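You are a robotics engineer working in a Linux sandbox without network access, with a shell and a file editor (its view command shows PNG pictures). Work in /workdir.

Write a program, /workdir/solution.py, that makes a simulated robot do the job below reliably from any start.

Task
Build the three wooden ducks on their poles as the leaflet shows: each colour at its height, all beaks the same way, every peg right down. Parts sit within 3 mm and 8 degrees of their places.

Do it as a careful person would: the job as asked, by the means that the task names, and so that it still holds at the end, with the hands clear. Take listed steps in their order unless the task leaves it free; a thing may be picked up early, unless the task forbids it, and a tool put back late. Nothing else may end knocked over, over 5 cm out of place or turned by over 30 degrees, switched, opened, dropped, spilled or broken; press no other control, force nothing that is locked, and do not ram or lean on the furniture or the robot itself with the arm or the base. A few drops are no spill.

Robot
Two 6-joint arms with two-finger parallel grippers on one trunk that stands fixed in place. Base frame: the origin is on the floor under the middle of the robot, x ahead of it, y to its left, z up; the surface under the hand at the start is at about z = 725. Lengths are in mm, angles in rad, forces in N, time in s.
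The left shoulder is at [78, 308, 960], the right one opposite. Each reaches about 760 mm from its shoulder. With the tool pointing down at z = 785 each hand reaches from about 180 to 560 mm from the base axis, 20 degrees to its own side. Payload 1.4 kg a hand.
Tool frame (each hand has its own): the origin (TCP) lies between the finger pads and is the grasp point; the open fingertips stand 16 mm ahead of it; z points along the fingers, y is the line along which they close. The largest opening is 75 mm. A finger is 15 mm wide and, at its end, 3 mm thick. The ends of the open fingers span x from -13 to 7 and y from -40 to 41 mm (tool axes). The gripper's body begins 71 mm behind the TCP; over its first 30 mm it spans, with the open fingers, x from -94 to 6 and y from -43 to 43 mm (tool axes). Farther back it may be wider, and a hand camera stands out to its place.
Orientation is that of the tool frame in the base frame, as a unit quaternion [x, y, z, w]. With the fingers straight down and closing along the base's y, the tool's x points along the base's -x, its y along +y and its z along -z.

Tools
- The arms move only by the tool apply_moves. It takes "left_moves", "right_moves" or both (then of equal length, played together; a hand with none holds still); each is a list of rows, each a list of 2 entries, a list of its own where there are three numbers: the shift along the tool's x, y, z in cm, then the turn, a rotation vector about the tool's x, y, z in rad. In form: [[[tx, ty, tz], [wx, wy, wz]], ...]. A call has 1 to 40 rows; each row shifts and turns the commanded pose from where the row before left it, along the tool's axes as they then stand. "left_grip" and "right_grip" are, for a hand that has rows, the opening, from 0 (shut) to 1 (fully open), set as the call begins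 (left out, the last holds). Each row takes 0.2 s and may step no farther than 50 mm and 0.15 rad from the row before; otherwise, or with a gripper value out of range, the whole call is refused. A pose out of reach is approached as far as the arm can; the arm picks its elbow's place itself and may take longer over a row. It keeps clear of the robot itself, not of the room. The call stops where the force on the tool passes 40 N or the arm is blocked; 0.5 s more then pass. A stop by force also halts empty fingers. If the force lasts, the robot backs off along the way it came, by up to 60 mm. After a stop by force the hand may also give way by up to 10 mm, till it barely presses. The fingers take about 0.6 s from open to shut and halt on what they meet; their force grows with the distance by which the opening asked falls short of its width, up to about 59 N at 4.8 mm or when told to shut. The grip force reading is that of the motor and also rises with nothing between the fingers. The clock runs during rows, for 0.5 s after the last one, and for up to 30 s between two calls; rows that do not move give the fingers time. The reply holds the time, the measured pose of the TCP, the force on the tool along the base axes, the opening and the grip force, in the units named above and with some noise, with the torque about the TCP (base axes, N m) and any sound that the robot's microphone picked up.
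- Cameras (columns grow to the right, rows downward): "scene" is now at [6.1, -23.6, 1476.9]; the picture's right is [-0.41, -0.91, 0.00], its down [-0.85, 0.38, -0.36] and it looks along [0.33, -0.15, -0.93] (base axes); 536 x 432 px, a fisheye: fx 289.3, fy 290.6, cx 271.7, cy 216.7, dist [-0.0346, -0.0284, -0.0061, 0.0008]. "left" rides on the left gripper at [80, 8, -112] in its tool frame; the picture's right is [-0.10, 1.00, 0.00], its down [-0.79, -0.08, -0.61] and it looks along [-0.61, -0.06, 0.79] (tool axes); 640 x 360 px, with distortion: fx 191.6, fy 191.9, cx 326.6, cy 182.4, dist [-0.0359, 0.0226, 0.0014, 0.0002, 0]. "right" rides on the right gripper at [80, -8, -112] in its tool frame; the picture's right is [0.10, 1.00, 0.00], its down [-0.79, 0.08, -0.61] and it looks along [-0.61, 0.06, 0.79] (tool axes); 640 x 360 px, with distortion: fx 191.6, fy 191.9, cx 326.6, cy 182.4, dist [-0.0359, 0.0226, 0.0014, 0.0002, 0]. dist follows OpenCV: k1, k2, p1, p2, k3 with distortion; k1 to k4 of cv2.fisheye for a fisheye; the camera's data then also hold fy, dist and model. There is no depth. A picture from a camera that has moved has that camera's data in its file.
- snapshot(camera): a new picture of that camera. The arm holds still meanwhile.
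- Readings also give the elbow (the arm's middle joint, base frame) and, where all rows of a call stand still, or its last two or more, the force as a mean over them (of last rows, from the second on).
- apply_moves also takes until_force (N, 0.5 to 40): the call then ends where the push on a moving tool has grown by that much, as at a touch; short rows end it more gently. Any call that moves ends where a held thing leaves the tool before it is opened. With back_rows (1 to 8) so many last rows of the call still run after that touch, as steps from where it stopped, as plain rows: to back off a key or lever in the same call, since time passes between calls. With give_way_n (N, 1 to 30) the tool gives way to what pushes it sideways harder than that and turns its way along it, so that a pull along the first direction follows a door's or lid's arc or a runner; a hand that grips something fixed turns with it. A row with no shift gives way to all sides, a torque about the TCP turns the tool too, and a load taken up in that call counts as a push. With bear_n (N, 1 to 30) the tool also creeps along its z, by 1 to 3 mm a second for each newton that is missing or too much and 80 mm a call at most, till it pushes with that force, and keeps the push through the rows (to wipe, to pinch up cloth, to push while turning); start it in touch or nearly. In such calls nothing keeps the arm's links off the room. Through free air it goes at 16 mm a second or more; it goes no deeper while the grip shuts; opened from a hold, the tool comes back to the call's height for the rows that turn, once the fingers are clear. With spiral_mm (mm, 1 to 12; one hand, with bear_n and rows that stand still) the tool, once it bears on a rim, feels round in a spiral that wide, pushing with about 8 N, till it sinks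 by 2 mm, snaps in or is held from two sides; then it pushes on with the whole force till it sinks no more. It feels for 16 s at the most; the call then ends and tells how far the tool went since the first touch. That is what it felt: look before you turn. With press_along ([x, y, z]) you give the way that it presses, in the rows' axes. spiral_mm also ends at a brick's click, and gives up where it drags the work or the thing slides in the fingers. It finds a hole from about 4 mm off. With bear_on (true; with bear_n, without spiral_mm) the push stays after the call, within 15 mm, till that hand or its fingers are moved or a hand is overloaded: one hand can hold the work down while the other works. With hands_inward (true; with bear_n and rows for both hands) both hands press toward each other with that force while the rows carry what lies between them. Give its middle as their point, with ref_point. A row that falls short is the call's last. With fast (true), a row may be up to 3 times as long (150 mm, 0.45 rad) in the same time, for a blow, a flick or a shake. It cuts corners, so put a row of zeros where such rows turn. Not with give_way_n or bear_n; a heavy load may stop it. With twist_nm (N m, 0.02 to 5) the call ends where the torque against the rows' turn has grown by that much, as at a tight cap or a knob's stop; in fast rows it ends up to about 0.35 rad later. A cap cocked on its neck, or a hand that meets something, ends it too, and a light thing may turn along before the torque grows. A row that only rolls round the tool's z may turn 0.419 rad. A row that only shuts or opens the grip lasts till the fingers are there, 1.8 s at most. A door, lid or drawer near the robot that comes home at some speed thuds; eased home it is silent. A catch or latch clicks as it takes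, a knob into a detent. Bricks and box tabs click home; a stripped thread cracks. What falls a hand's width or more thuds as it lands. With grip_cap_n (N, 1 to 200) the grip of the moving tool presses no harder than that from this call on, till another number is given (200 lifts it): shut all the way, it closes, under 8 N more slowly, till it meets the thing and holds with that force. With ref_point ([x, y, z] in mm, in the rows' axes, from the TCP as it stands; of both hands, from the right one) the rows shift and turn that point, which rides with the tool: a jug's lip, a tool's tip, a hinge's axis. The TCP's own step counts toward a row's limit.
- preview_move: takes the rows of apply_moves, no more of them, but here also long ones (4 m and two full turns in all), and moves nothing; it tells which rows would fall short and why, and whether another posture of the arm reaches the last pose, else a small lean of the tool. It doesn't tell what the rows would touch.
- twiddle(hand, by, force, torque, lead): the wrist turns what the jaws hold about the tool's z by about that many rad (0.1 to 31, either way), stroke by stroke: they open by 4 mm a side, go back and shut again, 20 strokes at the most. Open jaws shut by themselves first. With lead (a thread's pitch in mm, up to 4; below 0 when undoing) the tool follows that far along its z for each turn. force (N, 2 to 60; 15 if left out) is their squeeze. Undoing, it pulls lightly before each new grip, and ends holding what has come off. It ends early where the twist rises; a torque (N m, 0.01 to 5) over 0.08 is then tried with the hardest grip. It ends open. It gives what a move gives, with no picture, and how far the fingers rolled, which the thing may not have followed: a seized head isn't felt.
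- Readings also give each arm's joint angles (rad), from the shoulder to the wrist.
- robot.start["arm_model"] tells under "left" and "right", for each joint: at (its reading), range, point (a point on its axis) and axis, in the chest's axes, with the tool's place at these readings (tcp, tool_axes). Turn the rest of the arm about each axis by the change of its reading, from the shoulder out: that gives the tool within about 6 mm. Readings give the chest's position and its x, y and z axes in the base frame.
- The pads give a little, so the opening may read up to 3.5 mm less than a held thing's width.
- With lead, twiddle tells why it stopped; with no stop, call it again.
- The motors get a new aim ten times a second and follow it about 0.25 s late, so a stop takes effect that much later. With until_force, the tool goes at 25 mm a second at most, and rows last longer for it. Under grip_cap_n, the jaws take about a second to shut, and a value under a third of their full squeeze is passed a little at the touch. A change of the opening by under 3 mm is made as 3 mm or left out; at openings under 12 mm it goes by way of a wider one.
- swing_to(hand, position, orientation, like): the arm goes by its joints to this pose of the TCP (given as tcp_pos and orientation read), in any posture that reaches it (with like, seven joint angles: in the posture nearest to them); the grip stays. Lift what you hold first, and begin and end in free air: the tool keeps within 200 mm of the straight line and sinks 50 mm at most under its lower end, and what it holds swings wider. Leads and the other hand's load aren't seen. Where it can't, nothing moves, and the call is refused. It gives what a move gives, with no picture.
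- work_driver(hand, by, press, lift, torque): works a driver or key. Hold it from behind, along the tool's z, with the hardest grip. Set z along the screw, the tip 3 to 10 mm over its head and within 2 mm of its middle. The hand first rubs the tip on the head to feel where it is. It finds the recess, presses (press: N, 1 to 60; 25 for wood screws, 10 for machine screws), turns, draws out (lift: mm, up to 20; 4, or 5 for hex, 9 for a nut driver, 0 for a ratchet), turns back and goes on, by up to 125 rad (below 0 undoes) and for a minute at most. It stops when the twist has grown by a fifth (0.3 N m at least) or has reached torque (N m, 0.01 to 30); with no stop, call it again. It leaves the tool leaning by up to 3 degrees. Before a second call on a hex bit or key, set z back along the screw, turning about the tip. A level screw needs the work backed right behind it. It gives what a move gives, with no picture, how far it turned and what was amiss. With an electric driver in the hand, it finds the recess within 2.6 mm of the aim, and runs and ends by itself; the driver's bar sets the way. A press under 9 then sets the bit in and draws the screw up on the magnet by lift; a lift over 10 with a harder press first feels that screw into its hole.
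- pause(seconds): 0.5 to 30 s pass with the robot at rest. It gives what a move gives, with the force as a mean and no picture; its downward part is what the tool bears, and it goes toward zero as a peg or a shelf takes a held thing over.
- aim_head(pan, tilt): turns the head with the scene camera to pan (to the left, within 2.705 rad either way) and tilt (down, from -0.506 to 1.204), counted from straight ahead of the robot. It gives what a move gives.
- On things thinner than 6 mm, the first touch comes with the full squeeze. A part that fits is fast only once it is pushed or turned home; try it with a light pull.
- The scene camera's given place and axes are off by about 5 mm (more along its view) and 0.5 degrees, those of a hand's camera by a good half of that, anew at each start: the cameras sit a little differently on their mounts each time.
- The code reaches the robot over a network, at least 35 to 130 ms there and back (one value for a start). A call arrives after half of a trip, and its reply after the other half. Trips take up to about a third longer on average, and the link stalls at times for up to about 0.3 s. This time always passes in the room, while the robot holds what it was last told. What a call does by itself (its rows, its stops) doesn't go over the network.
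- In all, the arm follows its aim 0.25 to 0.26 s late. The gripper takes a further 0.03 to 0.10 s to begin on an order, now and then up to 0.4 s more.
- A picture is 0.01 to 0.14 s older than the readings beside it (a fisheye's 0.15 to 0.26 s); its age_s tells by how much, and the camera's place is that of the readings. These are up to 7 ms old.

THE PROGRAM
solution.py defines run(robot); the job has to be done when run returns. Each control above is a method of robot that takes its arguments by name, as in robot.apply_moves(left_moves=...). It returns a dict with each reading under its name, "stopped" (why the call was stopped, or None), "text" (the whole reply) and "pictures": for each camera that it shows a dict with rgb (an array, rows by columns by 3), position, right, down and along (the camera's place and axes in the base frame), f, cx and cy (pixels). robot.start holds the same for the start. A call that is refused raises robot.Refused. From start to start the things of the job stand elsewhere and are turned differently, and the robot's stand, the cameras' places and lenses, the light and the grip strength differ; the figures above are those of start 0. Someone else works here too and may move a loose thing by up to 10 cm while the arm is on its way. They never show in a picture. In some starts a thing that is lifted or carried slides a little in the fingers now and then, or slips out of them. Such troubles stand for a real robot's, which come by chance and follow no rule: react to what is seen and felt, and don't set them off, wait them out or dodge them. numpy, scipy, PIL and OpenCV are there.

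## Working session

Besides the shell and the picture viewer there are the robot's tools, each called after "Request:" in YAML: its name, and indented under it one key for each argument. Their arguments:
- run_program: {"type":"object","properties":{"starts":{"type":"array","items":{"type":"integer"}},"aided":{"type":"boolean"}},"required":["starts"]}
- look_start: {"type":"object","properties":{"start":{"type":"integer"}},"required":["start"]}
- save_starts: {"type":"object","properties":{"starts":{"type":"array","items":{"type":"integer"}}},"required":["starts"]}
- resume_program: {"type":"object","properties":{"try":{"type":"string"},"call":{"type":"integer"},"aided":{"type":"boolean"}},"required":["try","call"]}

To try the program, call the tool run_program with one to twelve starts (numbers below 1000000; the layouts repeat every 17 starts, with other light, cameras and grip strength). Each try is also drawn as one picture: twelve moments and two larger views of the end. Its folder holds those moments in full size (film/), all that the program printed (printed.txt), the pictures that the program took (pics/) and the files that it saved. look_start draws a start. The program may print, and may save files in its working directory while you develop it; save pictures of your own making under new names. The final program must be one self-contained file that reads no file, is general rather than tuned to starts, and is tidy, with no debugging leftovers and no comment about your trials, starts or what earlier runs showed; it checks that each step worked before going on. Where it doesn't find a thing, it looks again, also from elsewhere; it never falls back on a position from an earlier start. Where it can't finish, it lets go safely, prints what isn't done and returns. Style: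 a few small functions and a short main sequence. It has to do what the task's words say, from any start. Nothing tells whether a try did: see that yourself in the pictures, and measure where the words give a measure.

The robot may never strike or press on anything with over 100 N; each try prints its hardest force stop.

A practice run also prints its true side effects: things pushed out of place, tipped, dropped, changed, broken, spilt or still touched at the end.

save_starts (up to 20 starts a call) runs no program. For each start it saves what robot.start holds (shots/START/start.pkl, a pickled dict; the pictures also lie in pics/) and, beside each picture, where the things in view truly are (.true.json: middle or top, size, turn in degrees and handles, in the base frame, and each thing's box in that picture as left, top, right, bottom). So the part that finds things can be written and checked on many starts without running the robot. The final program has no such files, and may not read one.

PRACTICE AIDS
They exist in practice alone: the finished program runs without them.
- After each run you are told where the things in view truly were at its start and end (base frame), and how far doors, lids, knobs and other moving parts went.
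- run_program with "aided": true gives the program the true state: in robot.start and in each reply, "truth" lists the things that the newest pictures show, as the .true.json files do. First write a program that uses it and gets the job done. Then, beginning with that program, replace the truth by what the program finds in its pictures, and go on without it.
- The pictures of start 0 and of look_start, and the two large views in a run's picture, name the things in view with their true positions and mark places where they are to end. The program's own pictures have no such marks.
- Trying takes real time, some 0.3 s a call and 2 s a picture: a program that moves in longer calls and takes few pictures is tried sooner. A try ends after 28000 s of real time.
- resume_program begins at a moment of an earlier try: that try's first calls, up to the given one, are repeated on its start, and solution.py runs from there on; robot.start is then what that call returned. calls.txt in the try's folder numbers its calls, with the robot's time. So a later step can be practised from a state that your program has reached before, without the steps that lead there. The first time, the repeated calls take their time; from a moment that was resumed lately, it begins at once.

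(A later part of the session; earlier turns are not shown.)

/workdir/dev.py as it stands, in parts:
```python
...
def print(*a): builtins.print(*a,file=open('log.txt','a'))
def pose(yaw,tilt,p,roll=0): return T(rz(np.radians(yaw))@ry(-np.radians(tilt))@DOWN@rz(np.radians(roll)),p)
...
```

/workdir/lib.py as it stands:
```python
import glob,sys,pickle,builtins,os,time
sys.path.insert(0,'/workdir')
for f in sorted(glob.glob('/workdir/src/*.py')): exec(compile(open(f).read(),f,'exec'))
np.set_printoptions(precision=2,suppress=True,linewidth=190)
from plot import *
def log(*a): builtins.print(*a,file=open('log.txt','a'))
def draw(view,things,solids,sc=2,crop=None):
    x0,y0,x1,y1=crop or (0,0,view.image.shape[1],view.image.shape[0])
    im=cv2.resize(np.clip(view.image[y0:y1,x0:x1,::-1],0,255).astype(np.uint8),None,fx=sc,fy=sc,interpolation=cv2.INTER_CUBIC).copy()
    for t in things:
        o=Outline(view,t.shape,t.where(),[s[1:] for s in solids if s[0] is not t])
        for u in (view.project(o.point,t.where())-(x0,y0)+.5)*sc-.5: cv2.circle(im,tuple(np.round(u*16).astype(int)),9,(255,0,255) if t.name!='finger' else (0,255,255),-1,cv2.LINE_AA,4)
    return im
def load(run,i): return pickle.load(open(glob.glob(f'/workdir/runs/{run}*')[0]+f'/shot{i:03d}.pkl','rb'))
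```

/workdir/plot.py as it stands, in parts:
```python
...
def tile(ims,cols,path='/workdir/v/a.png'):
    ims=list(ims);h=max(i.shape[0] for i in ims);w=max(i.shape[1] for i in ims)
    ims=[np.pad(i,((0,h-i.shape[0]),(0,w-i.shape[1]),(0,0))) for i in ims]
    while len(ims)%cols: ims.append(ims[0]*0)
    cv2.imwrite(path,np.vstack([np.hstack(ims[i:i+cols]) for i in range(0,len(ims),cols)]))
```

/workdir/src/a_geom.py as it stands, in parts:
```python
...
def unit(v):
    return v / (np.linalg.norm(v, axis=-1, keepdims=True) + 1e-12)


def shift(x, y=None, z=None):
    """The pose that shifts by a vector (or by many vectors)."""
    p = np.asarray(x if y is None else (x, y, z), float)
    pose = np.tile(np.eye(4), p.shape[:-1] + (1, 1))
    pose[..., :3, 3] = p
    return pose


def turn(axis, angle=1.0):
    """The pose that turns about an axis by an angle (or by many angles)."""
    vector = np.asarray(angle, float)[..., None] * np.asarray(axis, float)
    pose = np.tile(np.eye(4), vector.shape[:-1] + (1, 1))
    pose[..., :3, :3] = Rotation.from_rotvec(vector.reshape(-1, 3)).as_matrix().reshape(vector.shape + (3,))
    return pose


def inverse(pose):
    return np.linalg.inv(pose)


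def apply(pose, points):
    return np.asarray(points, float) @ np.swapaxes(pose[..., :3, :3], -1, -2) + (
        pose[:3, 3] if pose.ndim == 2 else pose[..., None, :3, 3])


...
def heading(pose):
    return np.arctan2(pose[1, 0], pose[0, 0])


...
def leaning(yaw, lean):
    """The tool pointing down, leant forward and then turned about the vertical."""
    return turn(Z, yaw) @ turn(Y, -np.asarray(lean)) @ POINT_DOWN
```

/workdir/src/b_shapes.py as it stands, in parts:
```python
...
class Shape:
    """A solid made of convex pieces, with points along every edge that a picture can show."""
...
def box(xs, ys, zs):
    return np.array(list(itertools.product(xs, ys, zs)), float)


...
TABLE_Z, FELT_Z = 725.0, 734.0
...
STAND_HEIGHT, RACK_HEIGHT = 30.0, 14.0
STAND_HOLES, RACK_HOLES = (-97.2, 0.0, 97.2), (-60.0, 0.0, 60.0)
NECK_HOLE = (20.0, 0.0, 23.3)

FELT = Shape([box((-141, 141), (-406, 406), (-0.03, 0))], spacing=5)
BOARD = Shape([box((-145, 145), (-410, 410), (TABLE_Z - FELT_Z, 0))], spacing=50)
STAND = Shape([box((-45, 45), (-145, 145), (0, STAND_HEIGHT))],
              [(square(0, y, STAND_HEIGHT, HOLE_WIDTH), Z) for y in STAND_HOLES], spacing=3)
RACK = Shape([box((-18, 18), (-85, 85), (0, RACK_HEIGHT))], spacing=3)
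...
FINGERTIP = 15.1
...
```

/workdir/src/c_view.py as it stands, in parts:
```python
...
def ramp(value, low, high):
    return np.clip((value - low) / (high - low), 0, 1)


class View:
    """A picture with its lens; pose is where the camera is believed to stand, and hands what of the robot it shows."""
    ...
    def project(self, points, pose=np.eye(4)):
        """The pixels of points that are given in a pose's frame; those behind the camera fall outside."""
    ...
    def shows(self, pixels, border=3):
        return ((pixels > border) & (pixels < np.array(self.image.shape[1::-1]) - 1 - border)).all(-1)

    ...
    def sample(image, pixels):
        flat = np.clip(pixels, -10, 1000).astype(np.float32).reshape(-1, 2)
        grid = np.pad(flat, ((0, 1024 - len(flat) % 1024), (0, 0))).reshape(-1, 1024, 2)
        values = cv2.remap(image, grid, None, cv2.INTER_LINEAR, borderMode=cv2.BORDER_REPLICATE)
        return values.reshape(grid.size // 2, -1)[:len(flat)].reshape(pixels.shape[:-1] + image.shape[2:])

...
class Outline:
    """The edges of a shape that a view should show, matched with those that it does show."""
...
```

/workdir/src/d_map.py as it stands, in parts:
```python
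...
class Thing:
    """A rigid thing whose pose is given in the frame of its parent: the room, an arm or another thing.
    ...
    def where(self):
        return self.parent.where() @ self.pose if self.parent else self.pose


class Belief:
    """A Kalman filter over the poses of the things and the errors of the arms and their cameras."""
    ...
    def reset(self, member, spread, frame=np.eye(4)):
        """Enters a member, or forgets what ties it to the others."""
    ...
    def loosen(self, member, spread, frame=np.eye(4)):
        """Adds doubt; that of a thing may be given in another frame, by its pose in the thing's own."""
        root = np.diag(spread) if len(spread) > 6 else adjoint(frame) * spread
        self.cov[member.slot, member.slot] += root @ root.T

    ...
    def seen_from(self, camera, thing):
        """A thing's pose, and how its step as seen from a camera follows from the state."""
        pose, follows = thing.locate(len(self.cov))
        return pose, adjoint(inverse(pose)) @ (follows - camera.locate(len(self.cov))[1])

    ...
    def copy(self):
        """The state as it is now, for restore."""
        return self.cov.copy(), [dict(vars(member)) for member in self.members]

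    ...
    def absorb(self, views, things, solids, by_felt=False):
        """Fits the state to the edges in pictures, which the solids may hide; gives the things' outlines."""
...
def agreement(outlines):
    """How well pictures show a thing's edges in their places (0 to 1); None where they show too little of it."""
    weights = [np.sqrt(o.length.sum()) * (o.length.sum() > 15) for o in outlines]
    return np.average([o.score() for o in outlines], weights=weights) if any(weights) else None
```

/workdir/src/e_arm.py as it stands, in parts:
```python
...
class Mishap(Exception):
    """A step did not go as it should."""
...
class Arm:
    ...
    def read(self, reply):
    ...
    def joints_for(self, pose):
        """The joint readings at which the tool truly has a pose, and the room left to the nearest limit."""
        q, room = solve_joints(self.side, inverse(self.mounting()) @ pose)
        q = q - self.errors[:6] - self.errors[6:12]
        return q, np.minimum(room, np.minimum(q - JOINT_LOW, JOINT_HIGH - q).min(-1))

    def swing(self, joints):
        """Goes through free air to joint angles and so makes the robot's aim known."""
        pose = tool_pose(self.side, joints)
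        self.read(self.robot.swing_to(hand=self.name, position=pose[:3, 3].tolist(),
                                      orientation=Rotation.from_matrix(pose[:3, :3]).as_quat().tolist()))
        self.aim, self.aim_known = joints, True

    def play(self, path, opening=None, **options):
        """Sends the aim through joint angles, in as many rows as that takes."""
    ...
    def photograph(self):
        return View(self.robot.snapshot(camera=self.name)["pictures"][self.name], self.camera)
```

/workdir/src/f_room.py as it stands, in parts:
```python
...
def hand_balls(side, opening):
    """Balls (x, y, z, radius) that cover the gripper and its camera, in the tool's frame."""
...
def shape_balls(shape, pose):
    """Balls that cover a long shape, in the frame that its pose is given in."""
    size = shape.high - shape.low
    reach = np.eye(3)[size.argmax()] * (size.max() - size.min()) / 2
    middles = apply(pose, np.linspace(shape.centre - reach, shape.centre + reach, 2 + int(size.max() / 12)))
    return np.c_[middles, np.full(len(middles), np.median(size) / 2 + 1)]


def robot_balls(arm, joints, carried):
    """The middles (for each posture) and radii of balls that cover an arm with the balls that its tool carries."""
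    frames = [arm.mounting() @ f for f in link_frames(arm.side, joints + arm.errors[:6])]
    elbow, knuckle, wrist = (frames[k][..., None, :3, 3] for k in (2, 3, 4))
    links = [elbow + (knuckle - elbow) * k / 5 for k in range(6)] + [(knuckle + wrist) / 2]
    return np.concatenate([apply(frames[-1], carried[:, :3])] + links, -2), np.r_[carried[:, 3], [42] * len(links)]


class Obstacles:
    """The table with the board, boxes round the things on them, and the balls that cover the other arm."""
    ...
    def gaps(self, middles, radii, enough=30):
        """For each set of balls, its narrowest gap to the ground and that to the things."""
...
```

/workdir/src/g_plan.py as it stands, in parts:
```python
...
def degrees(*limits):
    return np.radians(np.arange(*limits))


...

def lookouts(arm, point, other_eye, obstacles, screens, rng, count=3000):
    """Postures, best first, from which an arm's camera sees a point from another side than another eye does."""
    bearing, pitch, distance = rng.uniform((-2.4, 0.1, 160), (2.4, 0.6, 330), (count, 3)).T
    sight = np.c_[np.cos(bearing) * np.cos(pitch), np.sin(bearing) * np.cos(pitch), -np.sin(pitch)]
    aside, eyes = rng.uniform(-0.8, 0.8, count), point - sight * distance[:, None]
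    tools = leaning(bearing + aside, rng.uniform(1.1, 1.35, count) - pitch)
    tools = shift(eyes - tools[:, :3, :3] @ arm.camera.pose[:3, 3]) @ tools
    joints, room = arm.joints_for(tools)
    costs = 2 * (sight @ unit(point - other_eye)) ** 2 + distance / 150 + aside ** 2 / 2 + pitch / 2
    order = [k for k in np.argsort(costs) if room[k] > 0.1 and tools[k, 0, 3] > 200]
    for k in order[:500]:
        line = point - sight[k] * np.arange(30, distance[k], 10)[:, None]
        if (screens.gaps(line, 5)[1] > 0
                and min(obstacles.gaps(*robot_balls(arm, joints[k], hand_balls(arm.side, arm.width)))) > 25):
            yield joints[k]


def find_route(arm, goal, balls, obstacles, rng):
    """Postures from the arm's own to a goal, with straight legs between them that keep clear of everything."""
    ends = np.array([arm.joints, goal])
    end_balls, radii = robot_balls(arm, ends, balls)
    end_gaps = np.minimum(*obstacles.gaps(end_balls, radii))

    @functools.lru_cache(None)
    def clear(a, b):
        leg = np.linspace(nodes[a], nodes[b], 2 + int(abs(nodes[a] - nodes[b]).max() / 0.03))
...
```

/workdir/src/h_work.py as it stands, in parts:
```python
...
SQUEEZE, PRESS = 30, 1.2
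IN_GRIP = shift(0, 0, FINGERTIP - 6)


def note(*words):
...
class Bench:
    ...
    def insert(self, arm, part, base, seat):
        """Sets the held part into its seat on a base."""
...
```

```bash
cd /workdir && python3 - <<'E'
s=open('src/g_plan.py').read()
a=s.index('def lookouts(');b=s.index('def find_route(')
s=s[:a]+'''def lookouts(arm, point, eyes, steep, obstacles, screens, rng, count=4000):
    """Postures, best first, from which an arm's camera sees a point, steeply or not, from another side than the eyes."""
    limits = ((-2.4, 0.6, 230), (2.4, 1.35, 380)) if steep else ((-2.4, 0.1, 160), (2.4, 0.6, 330))
    bearing, pitch, distance = rng.uniform(*limits, (count, 3)).T
    sight = np.c_[np.cos(bearing) * np.cos(pitch), np.sin(bearing) * np.cos(pitch), -np.sin(pitch)]
    tools = leaning(bearing + rng.uniform(-0.8, 0.8, count), rng.uniform(1.05, 1.4, count) - pitch)
    tools = shift(point - sight * distance[:, None] - tools[:, :3, :3] @ arm.camera.pose[:3, 3]) @ tools
    right, down, ahead = apply(inverse(tools @ arm.camera.pose), point[None])[:, 0].T
    joints, room = arm.joints_for(tools)
    costs = (2 * np.max([0 * pitch] + [(sight @ unit(point - eye)) ** 2 for eye in eyes], 0) + distance / 150
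             + (right / ahead) ** 2 * (3 if steep else 0.5) + abs(pitch - 0.9 * steep) / 2)
    usable = (room > 0.1) & (tools[:, 0, 3] > 200) & (abs(down / ahead + 0.35) < 0.25)
    for k in [k for k in np.argsort(costs) if usable[k]][:700]:
        line = point - sight[k] * np.arange(30, distance[k], 10)[:, None]
        if (screens.gaps(line, 5)[1] > 0
                and min(obstacles.gaps(*robot_balls(arm, joints[k], hand_balls(arm.side, arm.width)))) > 25):
            yield joints[k]


'''+s[b:]
open('src/g_plan.py','w').write(s)
s=open('src/b_shapes.py').read()
s=s.replace('''STAND = Shape(''','''BEHIND = Shape([box((195, 500), (-700, 700), (-10, 400))], spacing=500)
CLUTTER = Shape([box((-200, 200), (-550, 550), (-10, 75)), box((-150, 25), (-395, -165), (0, 185))], spacing=500)
STAND = Shape(''').replace("STAND_HOLES, RACK_HOLES = (-97.2, 0.0, 97.2), (-60.0, 0.0, 60.0)","STAND_HOLES, RACK_HOLES = (-97.2, 0.0, 97.2), (-60.0, 0.0, 60.0)\nRACKS_ON_BOARD = (-100, -280, 0), (-25, -280, 0)")
open('src/b_shapes.py','w').write(s)
E
git init -q . 2>/dev/null; mv src/h_work.py src/j_work.py
cat > src/h_find.py <<'E'

# ---------------------------------------------------------------- finding things in pictures

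def find_block(view, level, shape, within=None):
    """The pose of the felt, as the green block in a picture, or of a block that covers the felt's green."""
    grid = np.stack(np.broadcast_arrays(np.arange(150, 900, 4.0), np.arange(-750, 750, 4.0)[:, None], level), -1)
    pixels = view.project(grid)
    mask = (ramp(view.sample(view.green, pixels), -0.01, 0.03) - 0.5) * view.shows(pixels)
    if within is not None:
        mask = -mask * (abs(apply(inverse(within), grid)[..., :2]) < FELT.high[:2] - 10).all(-1)
    half = 4.0 * np.arange(-(shape.radius // 4) - 1, shape.radius // 4 + 2)
    window, best = np.stack(np.broadcast_arrays(half, half[:, None], 0), -1), (-np.inf, None)
    for yaw in degrees(-45, 46, 3):
        inside = (shape.high[:2] - abs(apply(turn(Z, -yaw), window)[..., :2])).min(-1)
        kernel = ramp(inside, -6, 10)
        match = cv2.filter2D(mask, -1, kernel / kernel.sum(), borderType=cv2.BORDER_CONSTANT)
        if match.max() > best[0]:
            best = match.max(), shift(*grid.reshape(-1, 3)[match.argmax(), :2], FELT_Z) @ turn(Z, yaw)
    return best[1] if best[0] > 0.1 else None
E
cat > src/i_bench.py <<'E'

# ---------------------------------------------------------------- the robot at its bench

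def note(*words):
    pass


class Part(Thing):
    def __init__(self, name, kind, pose=None):
        super().__init__(name, kind.shape, pose)
        self.kind, self.seat = kind, None

    def depth_bias(self, camera):
        return 0.04 if self.parent and self.parent is camera.parent else 0.008


class Bench:
    """The robot's two arms and all that it knows about the things before it."""

    def __init__(self, robot):
        self.robot, self.belief, self.rng = robot, Belief(), np.random.default_rng(0)
        self.arms = [Arm(robot, self.belief, "left", 1), Arm(robot, self.belief, "right", -1)]
        self.felt, self.stand, self.parts = Thing("felt", FELT), Thing("stand", STAND), []
        self.racks = [Thing("rack", RACK, shift(place), self.felt) for place in RACKS_ON_BOARD]
        self.behind, self.clutter = (Thing("room", shape, np.eye(4), self.felt) for shape in (BEHIND, CLUTTER))

    def things(self):
        """What stands on the board or near it, as far as its place is known."""
        return [self.stand] + self.racks + [part for part in self.parts if part.pose is not None]

    def obstacles(self, *without, balls=None, wary=False):
        things = [t for t in self.things() if t not in without] + [self.behind] + [self.clutter] * wary
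        return Obstacles(self.felt.where(), things, balls)

    def hands(self):
        return [thing for arm in self.arms for thing in arm.fingers + [arm.palm]]

    def other(self, arm):
        return self.arms[arm is self.arms[0]]

    def held(self, arm):
        return [part for part in self.parts if part.parent is arm]

    def carried(self, arm, opening=0):
        """Balls, in the tool's frame, that cover a hand and what it holds."""
        return np.vstack([hand_balls(arm.side, max(arm.width, opening))] + [shape_balls(p.shape, p.pose) for p in self.held(arm)])

    def find_board(self):
        """Finds the felt and the stand with the head's camera."""
        for pan, tilt in ((0, 1.1), (0.25, 1.0), (-0.25, 1.0), (0, 0.85)):
            self.robot.aim_head(pan=pan, tilt=tilt)
            self.robot.pause(seconds=0.5)
            view = View(self.robot.snapshot(camera="scene")["pictures"]["scene"])
            view.camera = Thing("camera", None, view.pose)
            felt = find_block(view, FELT_Z, FELT)
            stand = None if felt is None else find_block(view, FELT_Z + STAND_HEIGHT / 2, STAND, felt)
            if stand is not None:
                self.felt.pose, self.stand.pose = felt, stand
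                self.belief.reset(self.felt, [8, 8, 0, 0, 0, 0.03])
                self.belief.reset(self.stand, [8, 8, 0, 0, 0, 0.05])
                self.belief.absorb([view], [self.felt, self.stand], [self.stand], by_felt=True)
                self.belief.reset(self.felt, [1, 1, 0, 0, 0, 0.003])
                self.belief.reset(self.stand, [4, 4, 0, 0, 0, 0.02])
                return
        raise Mishap("the board with the stand was not found")

    def fit(self, views, extra=()):
        fixed, solids = [self.felt, self.stand] + self.racks, self.things() + self.hands()
        link = self.belief.seen_from(views[0].camera, self.felt)[1]
        if np.diag(link @ self.belief.cov @ link.T)[3:].max() > 0.012 ** 2:
            self.belief.absorb(views, fixed, solids, by_felt=True)
        outlines = self.belief.absorb(views, [self.felt] + self.things() + list(extra), solids)
        return {thing: agreement(seen) for thing, seen in outlines.items()}

    def look(self, arms, extra=()):
        """Takes a picture with each of these arms, learns from them and tells how well they show each thing."""
        self.views = [arm.photograph() for arm in arms]
        scores = self.fit(self.views, extra)
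        for view in self.views:
            view.hands = [(t.shape, t.where(), t.blur) for t in self.hands()]
        return scores

    def travel(self, arm, joints, opening=None, wary=False):
        """Takes an arm to a posture by a clear way, and the other arm out of the way first."""
        other = self.other(arm)
        if abs(other.joints - other.parking).max() > 0.2:
            self.follow_route(other, other.parking, wary=wary)
        self.follow_route(arm, joints, opening, wary)

    def follow_route(self, arm, joints, opening=None, wary=False):
        other, held = self.other(arm), self.held(arm)
        obstacles = self.obstacles(*held, balls=robot_balls(other, other.joints, self.carried(other)), wary=wary)
        route = find_route(arm, joints, self.carried(arm, opening or 0), obstacles, self.rng)
        if not arm.aim_known:
            arm.swing(arm.joints)
        arm.play([q for q in route for _ in range(2)], opening)
        arm.sag, arm.sway = np.zeros(6), None
        for part in held:
            self.belief.loosen(part, [0.4, 0.05, 0.4, 0.002, 0.02, 0.002], inverse(part.pose) @ IN_GRIP)

    def reach(self, arm, pose, opening=None):
        self.travel(arm, arm.joints_for(pose)[0], opening)

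    def survey(self, points):
        """Looks down on each point of the board with the nearer arm, from a new side each time; gives the pictures."""
        views = []
        for point in apply(self.felt.where(), points):
            arm, eyes = self.arms[int(point[1] < self.felt.where()[1, 3] / 2)], [view.pose[:3, 3] for view in views[-2:]]
            postures = lookouts(arm, point, eyes, True, self.obstacles(wary=True), self.obstacles(self.stand), self.rng)
            for joints in itertools.islice(postures, 4):
                with contextlib.suppress(NoWay):
                    self.travel(arm, joints, 75, wary=True)
                    self.look([arm], arm.fingers)
                    views += self.views
                    break
        return views


SURVEY = [(x, side * y, 20) for side in (-1, 1) for x, y in ((-60, 150), (-40, 380), (-120, 380), (-100, 280), (-100, 130), (20, 200))]
E
python3 - <<'E'
s=open('/workdir/src/j_work.py').read()
open('/workdir/bak/j_work_old.py','w').write(s)
open('/workdir/src/j_work.py','w').write('\nIN_GRIP = shift(0, 0, FINGERTIP - 6)\n')
s=open('/workdir/lib.py').read()
a=s.index('def draw(');b=s.index('def load(')
s=s[:a]+'''def draw(view,things,solids,sc=2):
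    im=cv2.resize(np.clip(view.image[:,:,::-1],0,255).astype(np.uint8),None,fx=sc,fy=sc,interpolation=cv2.INTER_CUBIC).copy()
    for t in things:
        o=Outline(view,t.shape,t.where(),view.hands*(t.name!='finger')+[(s.shape,s.where(),s.blur) for s in solids if s is not t])
        for u in (view.project(o.point,t.where())+.5)*sc-.5: cv2.circle(im,tuple(np.round(u*16).astype(int)),9,(255,0,255) if t.name!='finger' else (0,255,255),-1,cv2.LINE_AA,4)
    return im
'''+s[b:]
open('/workdir/lib.py','w').write(s)
E
cat > exp.py <<'E'
import lib
from lib import *
D=np.radians
lib.note=log
class Rec:
    def __init__(s,r): s.r=r;s.start=r.start;s.Refused=r.Refused;s.last=dict(r.start);s.n=0;s.calls=0;s.truth=None
    def __getattr__(s,k):
        def f(**kw):
            o=getattr(s.r,k)(**kw);s.calls+=1
            if o.get('stopped'): log('STOP',k,o['stopped'])
            if k=='snapshot':
                c=kw['camera'];p=dict(o['pictures'][c]);p['read']={k:v for k,v in s.last.items() if k not in('pictures','text')};p['cam']=c;p['truth']=s.truth=o.get('truth')
                pickle.dump(p,open(f'shot{s.n:03d}.pkl','wb'));s.n+=1
            else: s.last.update(o)
            return o
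        return f
REC=[]
_look=Bench.look
def look(s,arms,*a,**k):
    b=[x.where() for x in arms];t0=time.process_time();sc=_look(s,arms,*a,**k);n=s.robot.n-len(arms)
    log('    shot',n,''.join(x.name[0] for x in arms),*[(x.where()[:3,3]-p[:3,3]).round(1) for x,p in zip(arms,b)],' '.join('%s %.2f'%(t.name[:8],v) for t,v in sc.items() if v is not None and (t in getattr(s,'watch',()) or t is s.felt or t is s.stand)),'t %.1f'%(time.process_time()-t0))
    for j,(x,v) in enumerate(zip(arms,s.views)):
        REC.append(dict(i=n+j,arm=x.name,cam=v.pose,felt=s.felt.where(),things=[(t.name,t.where(),t.parent and t.parent.name,sc.get(t)) for t in s.things()],hands=[h[1] for h in v.hands],errors=x.errors))
        cv2.imwrite(f'o{n+j:03d}.jpg',draw(v,[s.felt]+s.things(),s.things()),[1,88])
    pickle.dump(REC,open('rec.pkl','wb'));return sc
Bench.look=look
E
cat > solution.py <<'E'
import sys;sys.path.insert(0,'/workdir')
from exp import *
def run(robot):
    b=Bench(Rec(robot))
    for a in b.arms: a.swing(a.joints);a.play([a.parking])
    b.find_board();log(b.felt.pose[:3,3],np.degrees(heading(b.felt.pose)),b.stand.pose[:3,3],np.degrees(heading(b.stand.pose)))
    v=b.survey(SURVEY);log(len(v),b.felt.pose[:3,3],np.degrees(heading(b.felt.pose)),b.stand.pose[:3,3],np.degrees(heading(b.stand.pose)))
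    for a in b.arms: b.travel(a,a.parking)
E
python3 -c "
from lib import *
for run,i in (('024',0),('019',0),('020',0),('018_start5',0)):
    v=View(load(run,i));t=time.time();f=find_block(v,734,FELT);s=find_block(v,749,STAND,f);print(f[:3,3],heading(f),s[:3,3],heading(s),time.time()-t)
"
```

```text
[562.  42. 734.] 0.0 [582.  42. 734.] 0.0 0.8787937164306641
[506. -54. 734.] 0.0 [522. -58. 734.] 0.0 0.8805606365203857Traceback (most recent call last):
  File "<string>", line 4, in <module>
    v=View(load(run,i));t=time.time();f=find_block(v,734,FELT);s=find_block(v,749,STAND,f);print(f[:3,3],heading(f),s[:3,3],heading(s),time.time()-t)
                                                                                                 ~^^^^^^
TypeError: 'NoneType' object is not subscriptable
```

```bash
cd /workdir && python3 -c "
from lib import *
ims=[]
for run,i in (('024',0),('020',0),('018_start5',0)):
    v=View(load(run,i));grid = np.stack(np.broadcast_arrays(np.arange(150, 900, 4.0), np.arange(-750, 750, 4.0)[:, None], 734), -1)
    px=v.project(grid);im=v.sample(v.image,px)[...,::-1];g=v.sample(v.green,px)
    print(im[200,80][::-1],g[200,80],im[120,100][::-1],g[120,100])
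    ims+=[np.ascontiguousarray(np.rot90(np.rot90(im.astype(np.uint8)).transpose(0,1,2),0)[:,::-1]),np.ascontiguousarray(np.rot90(np.repeat((ramp(g,-.05,.06)*255).astype(np.uint8)[...,None],3,2))[:,::-1])]
tile(ims,2)
"
```

```text
[ 99.39 123.57 103.52] 0.06 [211.91 173.39 121.78] -0.09599766
[51.23 34.93 18.59] -0.12 [111.79 119.3   87.35] 0.030568318
[97.79 68.29 46.  ] -0.11999999 [ 95.83 116.81  97.84] 0.06
```

View /workdir/v/a.png

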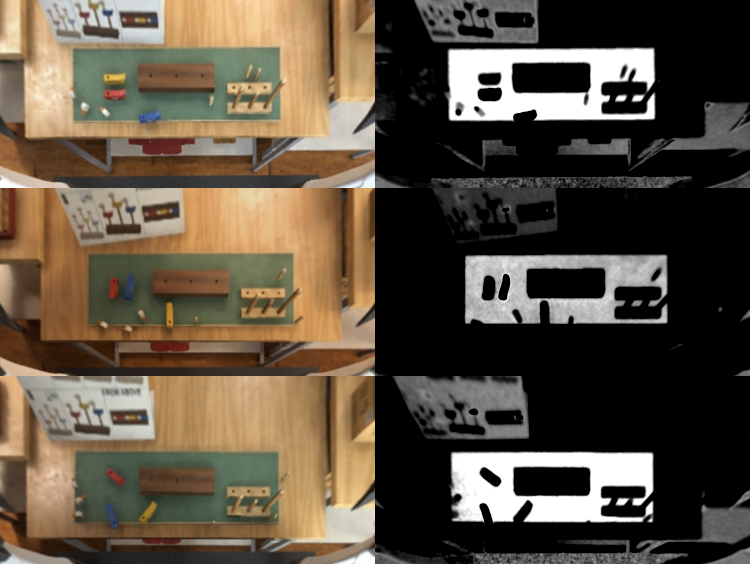

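```bash
cd /workdir; ls; wc -l src/*.py bak/j_work_old.py bak/exp1.py exp.py; cat src/a_geom.py src/b_shapes.py
```

```text
__pycache__
ba.py
bak
calib.pkl
cams.pkl
dev.py
exp.py
exp2.py
kin.py
layouts.py
lg.sh
lib.py
masks.pkl
old
ov.py
pics
plot.py
poses.pkl
reach.py
runs
shots
show.py
sol_build.py
solution.py
src
start0
t13.py
t14.py
t15.py
t16.py
t17.py
t20.py
t21.py
t22.py
t23.py
t24.py
t3.py
t5.py
t6.py
t7.py
t8.py
v
views8.pkl
vis.py
  123 src/a_geom.py
  118 src/b_shapes.py
  134 src/c_view.py
  117 src/d_map.py
  152 src/e_arm.py
   58 src/f_room.py
  203 src/g_plan.py
   19 src/h_find.py
  119 src/i_bench.py
    2 src/j_work.py
  248 bak/j_work_old.py
   67 bak/exp1.py
   26 exp.py
 1386 total
import contextlib
import functools
import itertools

import cv2
import numpy as np
from scipy.linalg import block_diag
from scipy.spatial import ConvexHull
from scipy.spatial.distance import cdist
from scipy.spatial.transform import Rotation

# ---------------------------------------------------------------- rigid motions (mm, rad)

X, Y, Z = np.eye(3)


def unit(v):
    return v / (np.linalg.norm(v, axis=-1, keepdims=True) + 1e-12)


def shift(x, y=None, z=None):
    """The pose that shifts by a vector (or by many vectors)."""
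    p = np.asarray(x if y is None else (x, y, z), float)
    pose = np.tile(np.eye(4), p.shape[:-1] + (1, 1))
    pose[..., :3, 3] = p
    return pose


def turn(axis, angle=1.0):
    """The pose that turns about an axis by an angle (or by many angles)."""
    vector = np.asarray(angle, float)[..., None] * np.asarray(axis, float)
    pose = np.tile(np.eye(4), vector.shape[:-1] + (1, 1))
    pose[..., :3, :3] = Rotation.from_rotvec(vector.reshape(-1, 3)).as_matrix().reshape(vector.shape + (3,))
    return pose


def inverse(pose):
    return np.linalg.inv(pose)


def apply(pose, points):
    return np.asarray(points, float) @ np.swapaxes(pose[..., :3, :3], -1, -2) + (
        pose[:3, 3] if pose.ndim == 2 else pose[..., None, :3, 3])


def step_pose(step):
    """The pose of a small step: three shifts, then a rotation vector."""
    return shift(step[:3]) @ turn(step[3:])


def step_between(a, b):
    d = inverse(a) @ b
    return np.r_[d[:3, 3], Rotation.from_matrix(d[:3, :3]).as_rotvec()]


def adjoint(pose):
    """Carries a small step from a pose's own axes to those of its parent."""
    r = pose[:3, :3]
    return np.block([[r, np.cross(pose[:3, 3], r.T).T], [np.zeros((3, 3)), r]])


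def heading(pose):
    return np.arctan2(pose[1, 0], pose[0, 0])


# ---------------------------------------------------------------- the arms' kinematics

JOINT_LOW = np.array([-2.583, -1.536, 0.035, -1.536, 0.035, -2.059])
JOINT_HIGH = np.array([3.019, 2.059, 3.054, 1.536, 3.107, 2.059])
POINT_DOWN = np.diag([-1.0, 1, -1, 1])
WRIST_IN_TOOL = np.array([-44, 0, -166.3])


def shoulder(side):
    return np.array([60.0, 300 * side, 960])


def link_frames(side, q):
    """The frames of the six joints and of the tool; side is 1 for the left arm, -1 for the right."""
    q = np.moveaxis(np.asarray(q, float), -1, 0)
    links = [shift(shoulder(side)) @ turn(Z, -side * q[0]),
             shift(20, 0, 0) @ turn(Y, q[1]),
             shift(0, 0, 264) @ turn(Y, q[2] - np.pi / 2),
             shift(245, 0, 60) @ turn(Y, q[3] - np.pi / 2),
             shift(0, 0, -74) @ turn(X, side * (q[4] - np.pi / 2)),
             turn(Z, side * q[5]),
             POINT_DOWN @ shift(-WRIST_IN_TOOL)]
    return list(itertools.accumulate(links, np.matmul))


def tool_pose(side, q):
    return link_frames(side, q)[-1]


def joint_jacobian(side, q):
    """The tool's step, in the base's axes and about its origin, for a turn of each joint."""
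    frames = link_frames(side, q)
    axes = [f[:3, :3] @ a for f, a in zip(frames, (-side * Z, Y, Y, Y, side * X, side * Z))]
    return np.array([np.r_[np.cross(f[:3, 3], a), a] for f, a in zip(frames, axes)]).T


def solve_joints(side, pose):
    """Joint angles for tool poses, and the room left to the nearest limit (below 0: out of reach)."""
    wrist = pose[..., :3, :3] @ WRIST_IN_TOOL + pose[..., :3, 3] - shoulder(side)
    bearing = np.arctan2(wrist[..., 1], wrist[..., 0])
    a = turn(Z, -bearing) @ pose @ POINT_DOWN
    pitch = np.arctan2(a[..., 0, 2], a[..., 2, 2])
    out = np.hypot(wrist[..., 0], wrist[..., 1]) - 20 + 74 * np.sin(pitch)
    up = wrist[..., 2] + 74 * np.cos(pitch)
    upper, fore, span = 264, np.hypot(245, 60), np.hypot(out, up)
    bend = np.arccos(np.clip((span ** 2 - upper ** 2 - fore ** 2) / (2 * upper * fore), -1, 1))
    lift = np.arctan2(out, up) - np.arctan2(fore * np.sin(bend), upper + fore * np.cos(bend))
    elbow = bend + np.arctan2(60, 245)
    q = np.stack([-side * bearing, lift, elbow, (pitch - lift - elbow + 2 * np.pi) % (2 * np.pi) - np.pi,
                  np.pi / 2 - side * np.arcsin(np.clip(a[..., 1, 2], -1, 1)),
                  side * np.arctan2(a[..., 1, 0], a[..., 1, 1])], -1)
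    room = np.minimum(q - JOINT_LOW, JOINT_HIGH - q).min(-1)
    return q, np.minimum(room, (upper + fore - span) / 100)


def leaning(yaw, lean):
    """The tool pointing down, leant forward and then turned about the vertical."""
    return turn(Z, yaw) @ turn(Y, -np.asarray(lean)) @ POINT_DOWN

# ---------------------------------------------------------------- shapes

class Shape:
    """A solid made of convex pieces, with points along every edge that a picture can show."""

    def __init__(self, pieces, marks=(), spacing=1.5, rounding=0.0):
        self.pieces, self.rounding = [np.asarray(p, float) for p in pieces], rounding
        hulls = [ConvexHull(p) for p in self.pieces]
        self.planes = [np.unique(h.equations.round(6), axis=0) for h in hulls]
        edges = [(*h.points[np.intersect1d(h.simplices[i], h.simplices[j])], h.equations[i, :3], h.equations[j, :3])
                 for h in hulls for i, near in enumerate(h.neighbors) for j in near[near > i]
                 if h.equations[i, :3] @ h.equations[j, :3] < 0.9999]
        edges += [(a, b, normal, normal) for loop, normal in marks for a, b in zip(loop, np.roll(loop, -1, 0))]
        rows = []
        for a, b, n1, n2 in edges:
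            count = max(1, round(np.linalg.norm(b - a) / spacing))
            rows += [(a + (b - a) * (k + 0.5) / count, (b - a) / count, n1, n2) for k in range(count)]
        point, along, n1, n2 = np.moveaxis(np.array(rows), 1, 0)
        bend = (n1 * n2).sum(1)
        beyond = [point + 0.05 * a - 0.02 * unit(b - bend[:, None] * a) for a, b in ((n1, n2), (n2, n1))]
        real = (self.distance(beyond[0]) > 0) & (self.distance(beyond[1]) > 0)
        self.point, self.along, self.n1, self.n2 = point[real], along[real], n1[real], n2[real]
        self.sharp = ((bend < 0.6) | (bend > 0.99999))[real]
        self.corners = np.vstack(self.pieces)
        self.low, self.high = self.corners.min(0), self.corners.max(0)
        self.centre = (self.low + self.high) / 2
        self.radius = np.linalg.norm(self.corners - self.centre, axis=1).max()

    def distance(self, points):
        """A lower bound of the points' distance from the solid; below 0 inside it."""
        return np.min([(points @ p[:, :3].T + p[:, 3]).max(-1) for p in self.planes], 0)

    def hides(self, points, eye, grow=-0.05):
        """Which points the solid hides from an eye."""
        hidden = np.zeros(len(points), bool)
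        sight = eye - points
        t = np.clip(((self.centre - points) * sight).sum(1) / (sight * sight).sum(1), 0, 1)
        near = np.linalg.norm(points + sight * t[:, None] - self.centre, axis=1) < self.radius + 2 * abs(grow)
        for planes in self.planes if near.any() else ():
            a = points[near] @ planes[:, :3].T + planes[:, 3] - grow
            b = planes[:, :3] @ eye + planes[:, 3] - grow
            t = a / np.where(a == b, 1e-9, a - b)
            enters = np.where(a > 0, np.where(b > 0, 2, t), 0).max(1)
            leaves = np.where(b > 0, np.where(a > 0, -1, t), 1).min(1)
            hidden[near] |= enters < leaves
        return hidden

    def edges_seen(self, eye):
        """The edge points that an eye sees: their numbers, their places and which lie on the outline."""
        front1, front2 = (((eye - self.point) * n).sum(1) > 0 for n in (self.n1, self.n2))
        index = np.flatnonzero((front1 != front2) | (front1 & self.sharp))
        index = index[~self.hides(self.point[index], eye)]
        rim, n1, n2, point = (front1 != front2)[index], self.n1[index], self.n2[index], self.point[index]
        grazing = np.cross(self.along[index], eye - point)
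        bulge = unit(np.where(rim[:, None], grazing * (grazing * (n1 + n2)).sum(1, keepdims=True), n1 + n2))
        return index, point + self.rounding * (bulge - (n1 + n2) / np.maximum(1 + (n1 * n2).sum(1), 0.7)[:, None]), rim


def box(xs, ys, zs):
    return np.array(list(itertools.product(xs, ys, zs)), float)


def slab(profile, width):
    return np.array([(x, y, z) for x, z in profile for y in (-width / 2, width / 2)], float)


def square(x, y, z, width):
    return np.array([(-1, -1, 0), (1, -1, 0), (1, 1, 0), (-1, 1, 0)]) * width / 2 + (x, y, z)


def rod_shape(diameter, length, peg):
    """A round rod with a square peg at either end; its frame lies in the lower shoulder."""
    top = length - 2 * peg
    shaft = [(diameter / 2 * np.cos(a), diameter / 2 * np.sin(a), z) for a in np.arange(24) * np.pi / 12 for z in (0, top)]
    pegs = [np.vstack([square(0, 0, root - way, PEG_WIDTH), square(0, 0, root + way * (peg - CHAMFER), PEG_WIDTH),
                       square(0, 0, root + way * peg, PEG_WIDTH - 2 * CHAMFER)]) for root, way in ((0, -1), (top, 1))]
    return Shape([shaft] + pegs)


def finger_shape(side):
    """A finger whose pad lies in the plane y = 0."""
    shape = Shape([[(x, side * y, z) for z, xs, ys in pair for x in xs for y in ys]
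                   for pair in zip(FINGER_SECTIONS, FINGER_SECTIONS[1:])])
    shape.sharp[:] = False
    return shape


# ---------------------------------------------------------------- the kit and the gripper

TABLE_Z, FELT_Z = 725.0, 734.0
POLE_PEG, NECK_PEG, PEG_WIDTH, CHAMFER, HOLE_WIDTH = 12.0, 10.0, 8.0, 1.0, 8.6
STAND_HEIGHT, RACK_HEIGHT = 30.0, 14.0
STAND_HOLES, RACK_HOLES = (-97.2, 0.0, 97.2), (-60.0, 0.0, 60.0)
RACKS_ON_BOARD = (-100, -280, 0), (-25, -280, 0)
NECK_HOLE = (20.0, 0.0, 23.3)

FELT = Shape([box((-141, 141), (-406, 406), (-0.03, 0))], spacing=5)
BOARD = Shape([box((-145, 145), (-410, 410), (TABLE_Z - FELT_Z, 0))], spacing=50)
BEHIND = Shape([box((195, 500), (-700, 700), (-10, 400))], spacing=500)
CLUTTER = Shape([box((-200, 200), (-550, 550), (-10, 75)), box((-150, 25), (-395, -165), (0, 185))], spacing=500)
STAND = Shape([box((-45, 45), (-145, 145), (0, STAND_HEIGHT))],
              [(square(0, y, STAND_HEIGHT, HOLE_WIDTH), Z) for y in STAND_HOLES], spacing=3)
RACK = Shape([box((-18, 18), (-85, 85), (0, RACK_HEIGHT))], spacing=3)
BODY = Shape([slab([(-20.9, 0), (28.8, 0), (36.5, 6.7), (37.8, 12.5), (36.7, 17.8), (31.15, 23.3), (-13.7, 23.3),
                    (-36.7, 9.95)], 21.8),
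              slab([(-20.9, 0), (-13.7, 23.3), (-30.6, 24.4), (-36.7, 9.95)], 21.8),
              slab([(-36.7, 9.95), (-30.6, 24.4), (-49.6, 31.9)], 21.8)],
             [(square(*NECK_HOLE, HOLE_WIDTH), Z), (square(0, 0, 0, HOLE_WIDTH), -Z)], rounding=0.45)
HEAD = Shape([slab([(-11.95, 0), (11.6, 0), (13.7, 9.9), (6.4, 19.56), (-7.2, 19.56), (-14, 11.75)], 17.8),
              slab([(11, 1.9), (30.2, 3.7), (29.45, 6.5), (11, 11)], 9.7)],
             [(square(0, 0, 0, HOLE_WIDTH), -Z)], rounding=0.4)

FINGERTIP = 15.1
FINGER_SECTIONS = [(FINGERTIP, (-5.3, 6.5), (0, 2.8)), (-11.5, (-28, 6.4), (0.6, 7.7)), (-42, (-49.5, 6.4), (1, 20.4)),
                   (-53, (-63, 7), (1.5, 23.8))]
FINGERS = {side: finger_shape(side) for side in (-1, 1)}
PALM = Shape([box((-94, 8), (-62, 62), (-70, -52)), box((-94, 8), (-43, 43), (-170, -70))], spacing=50)
```

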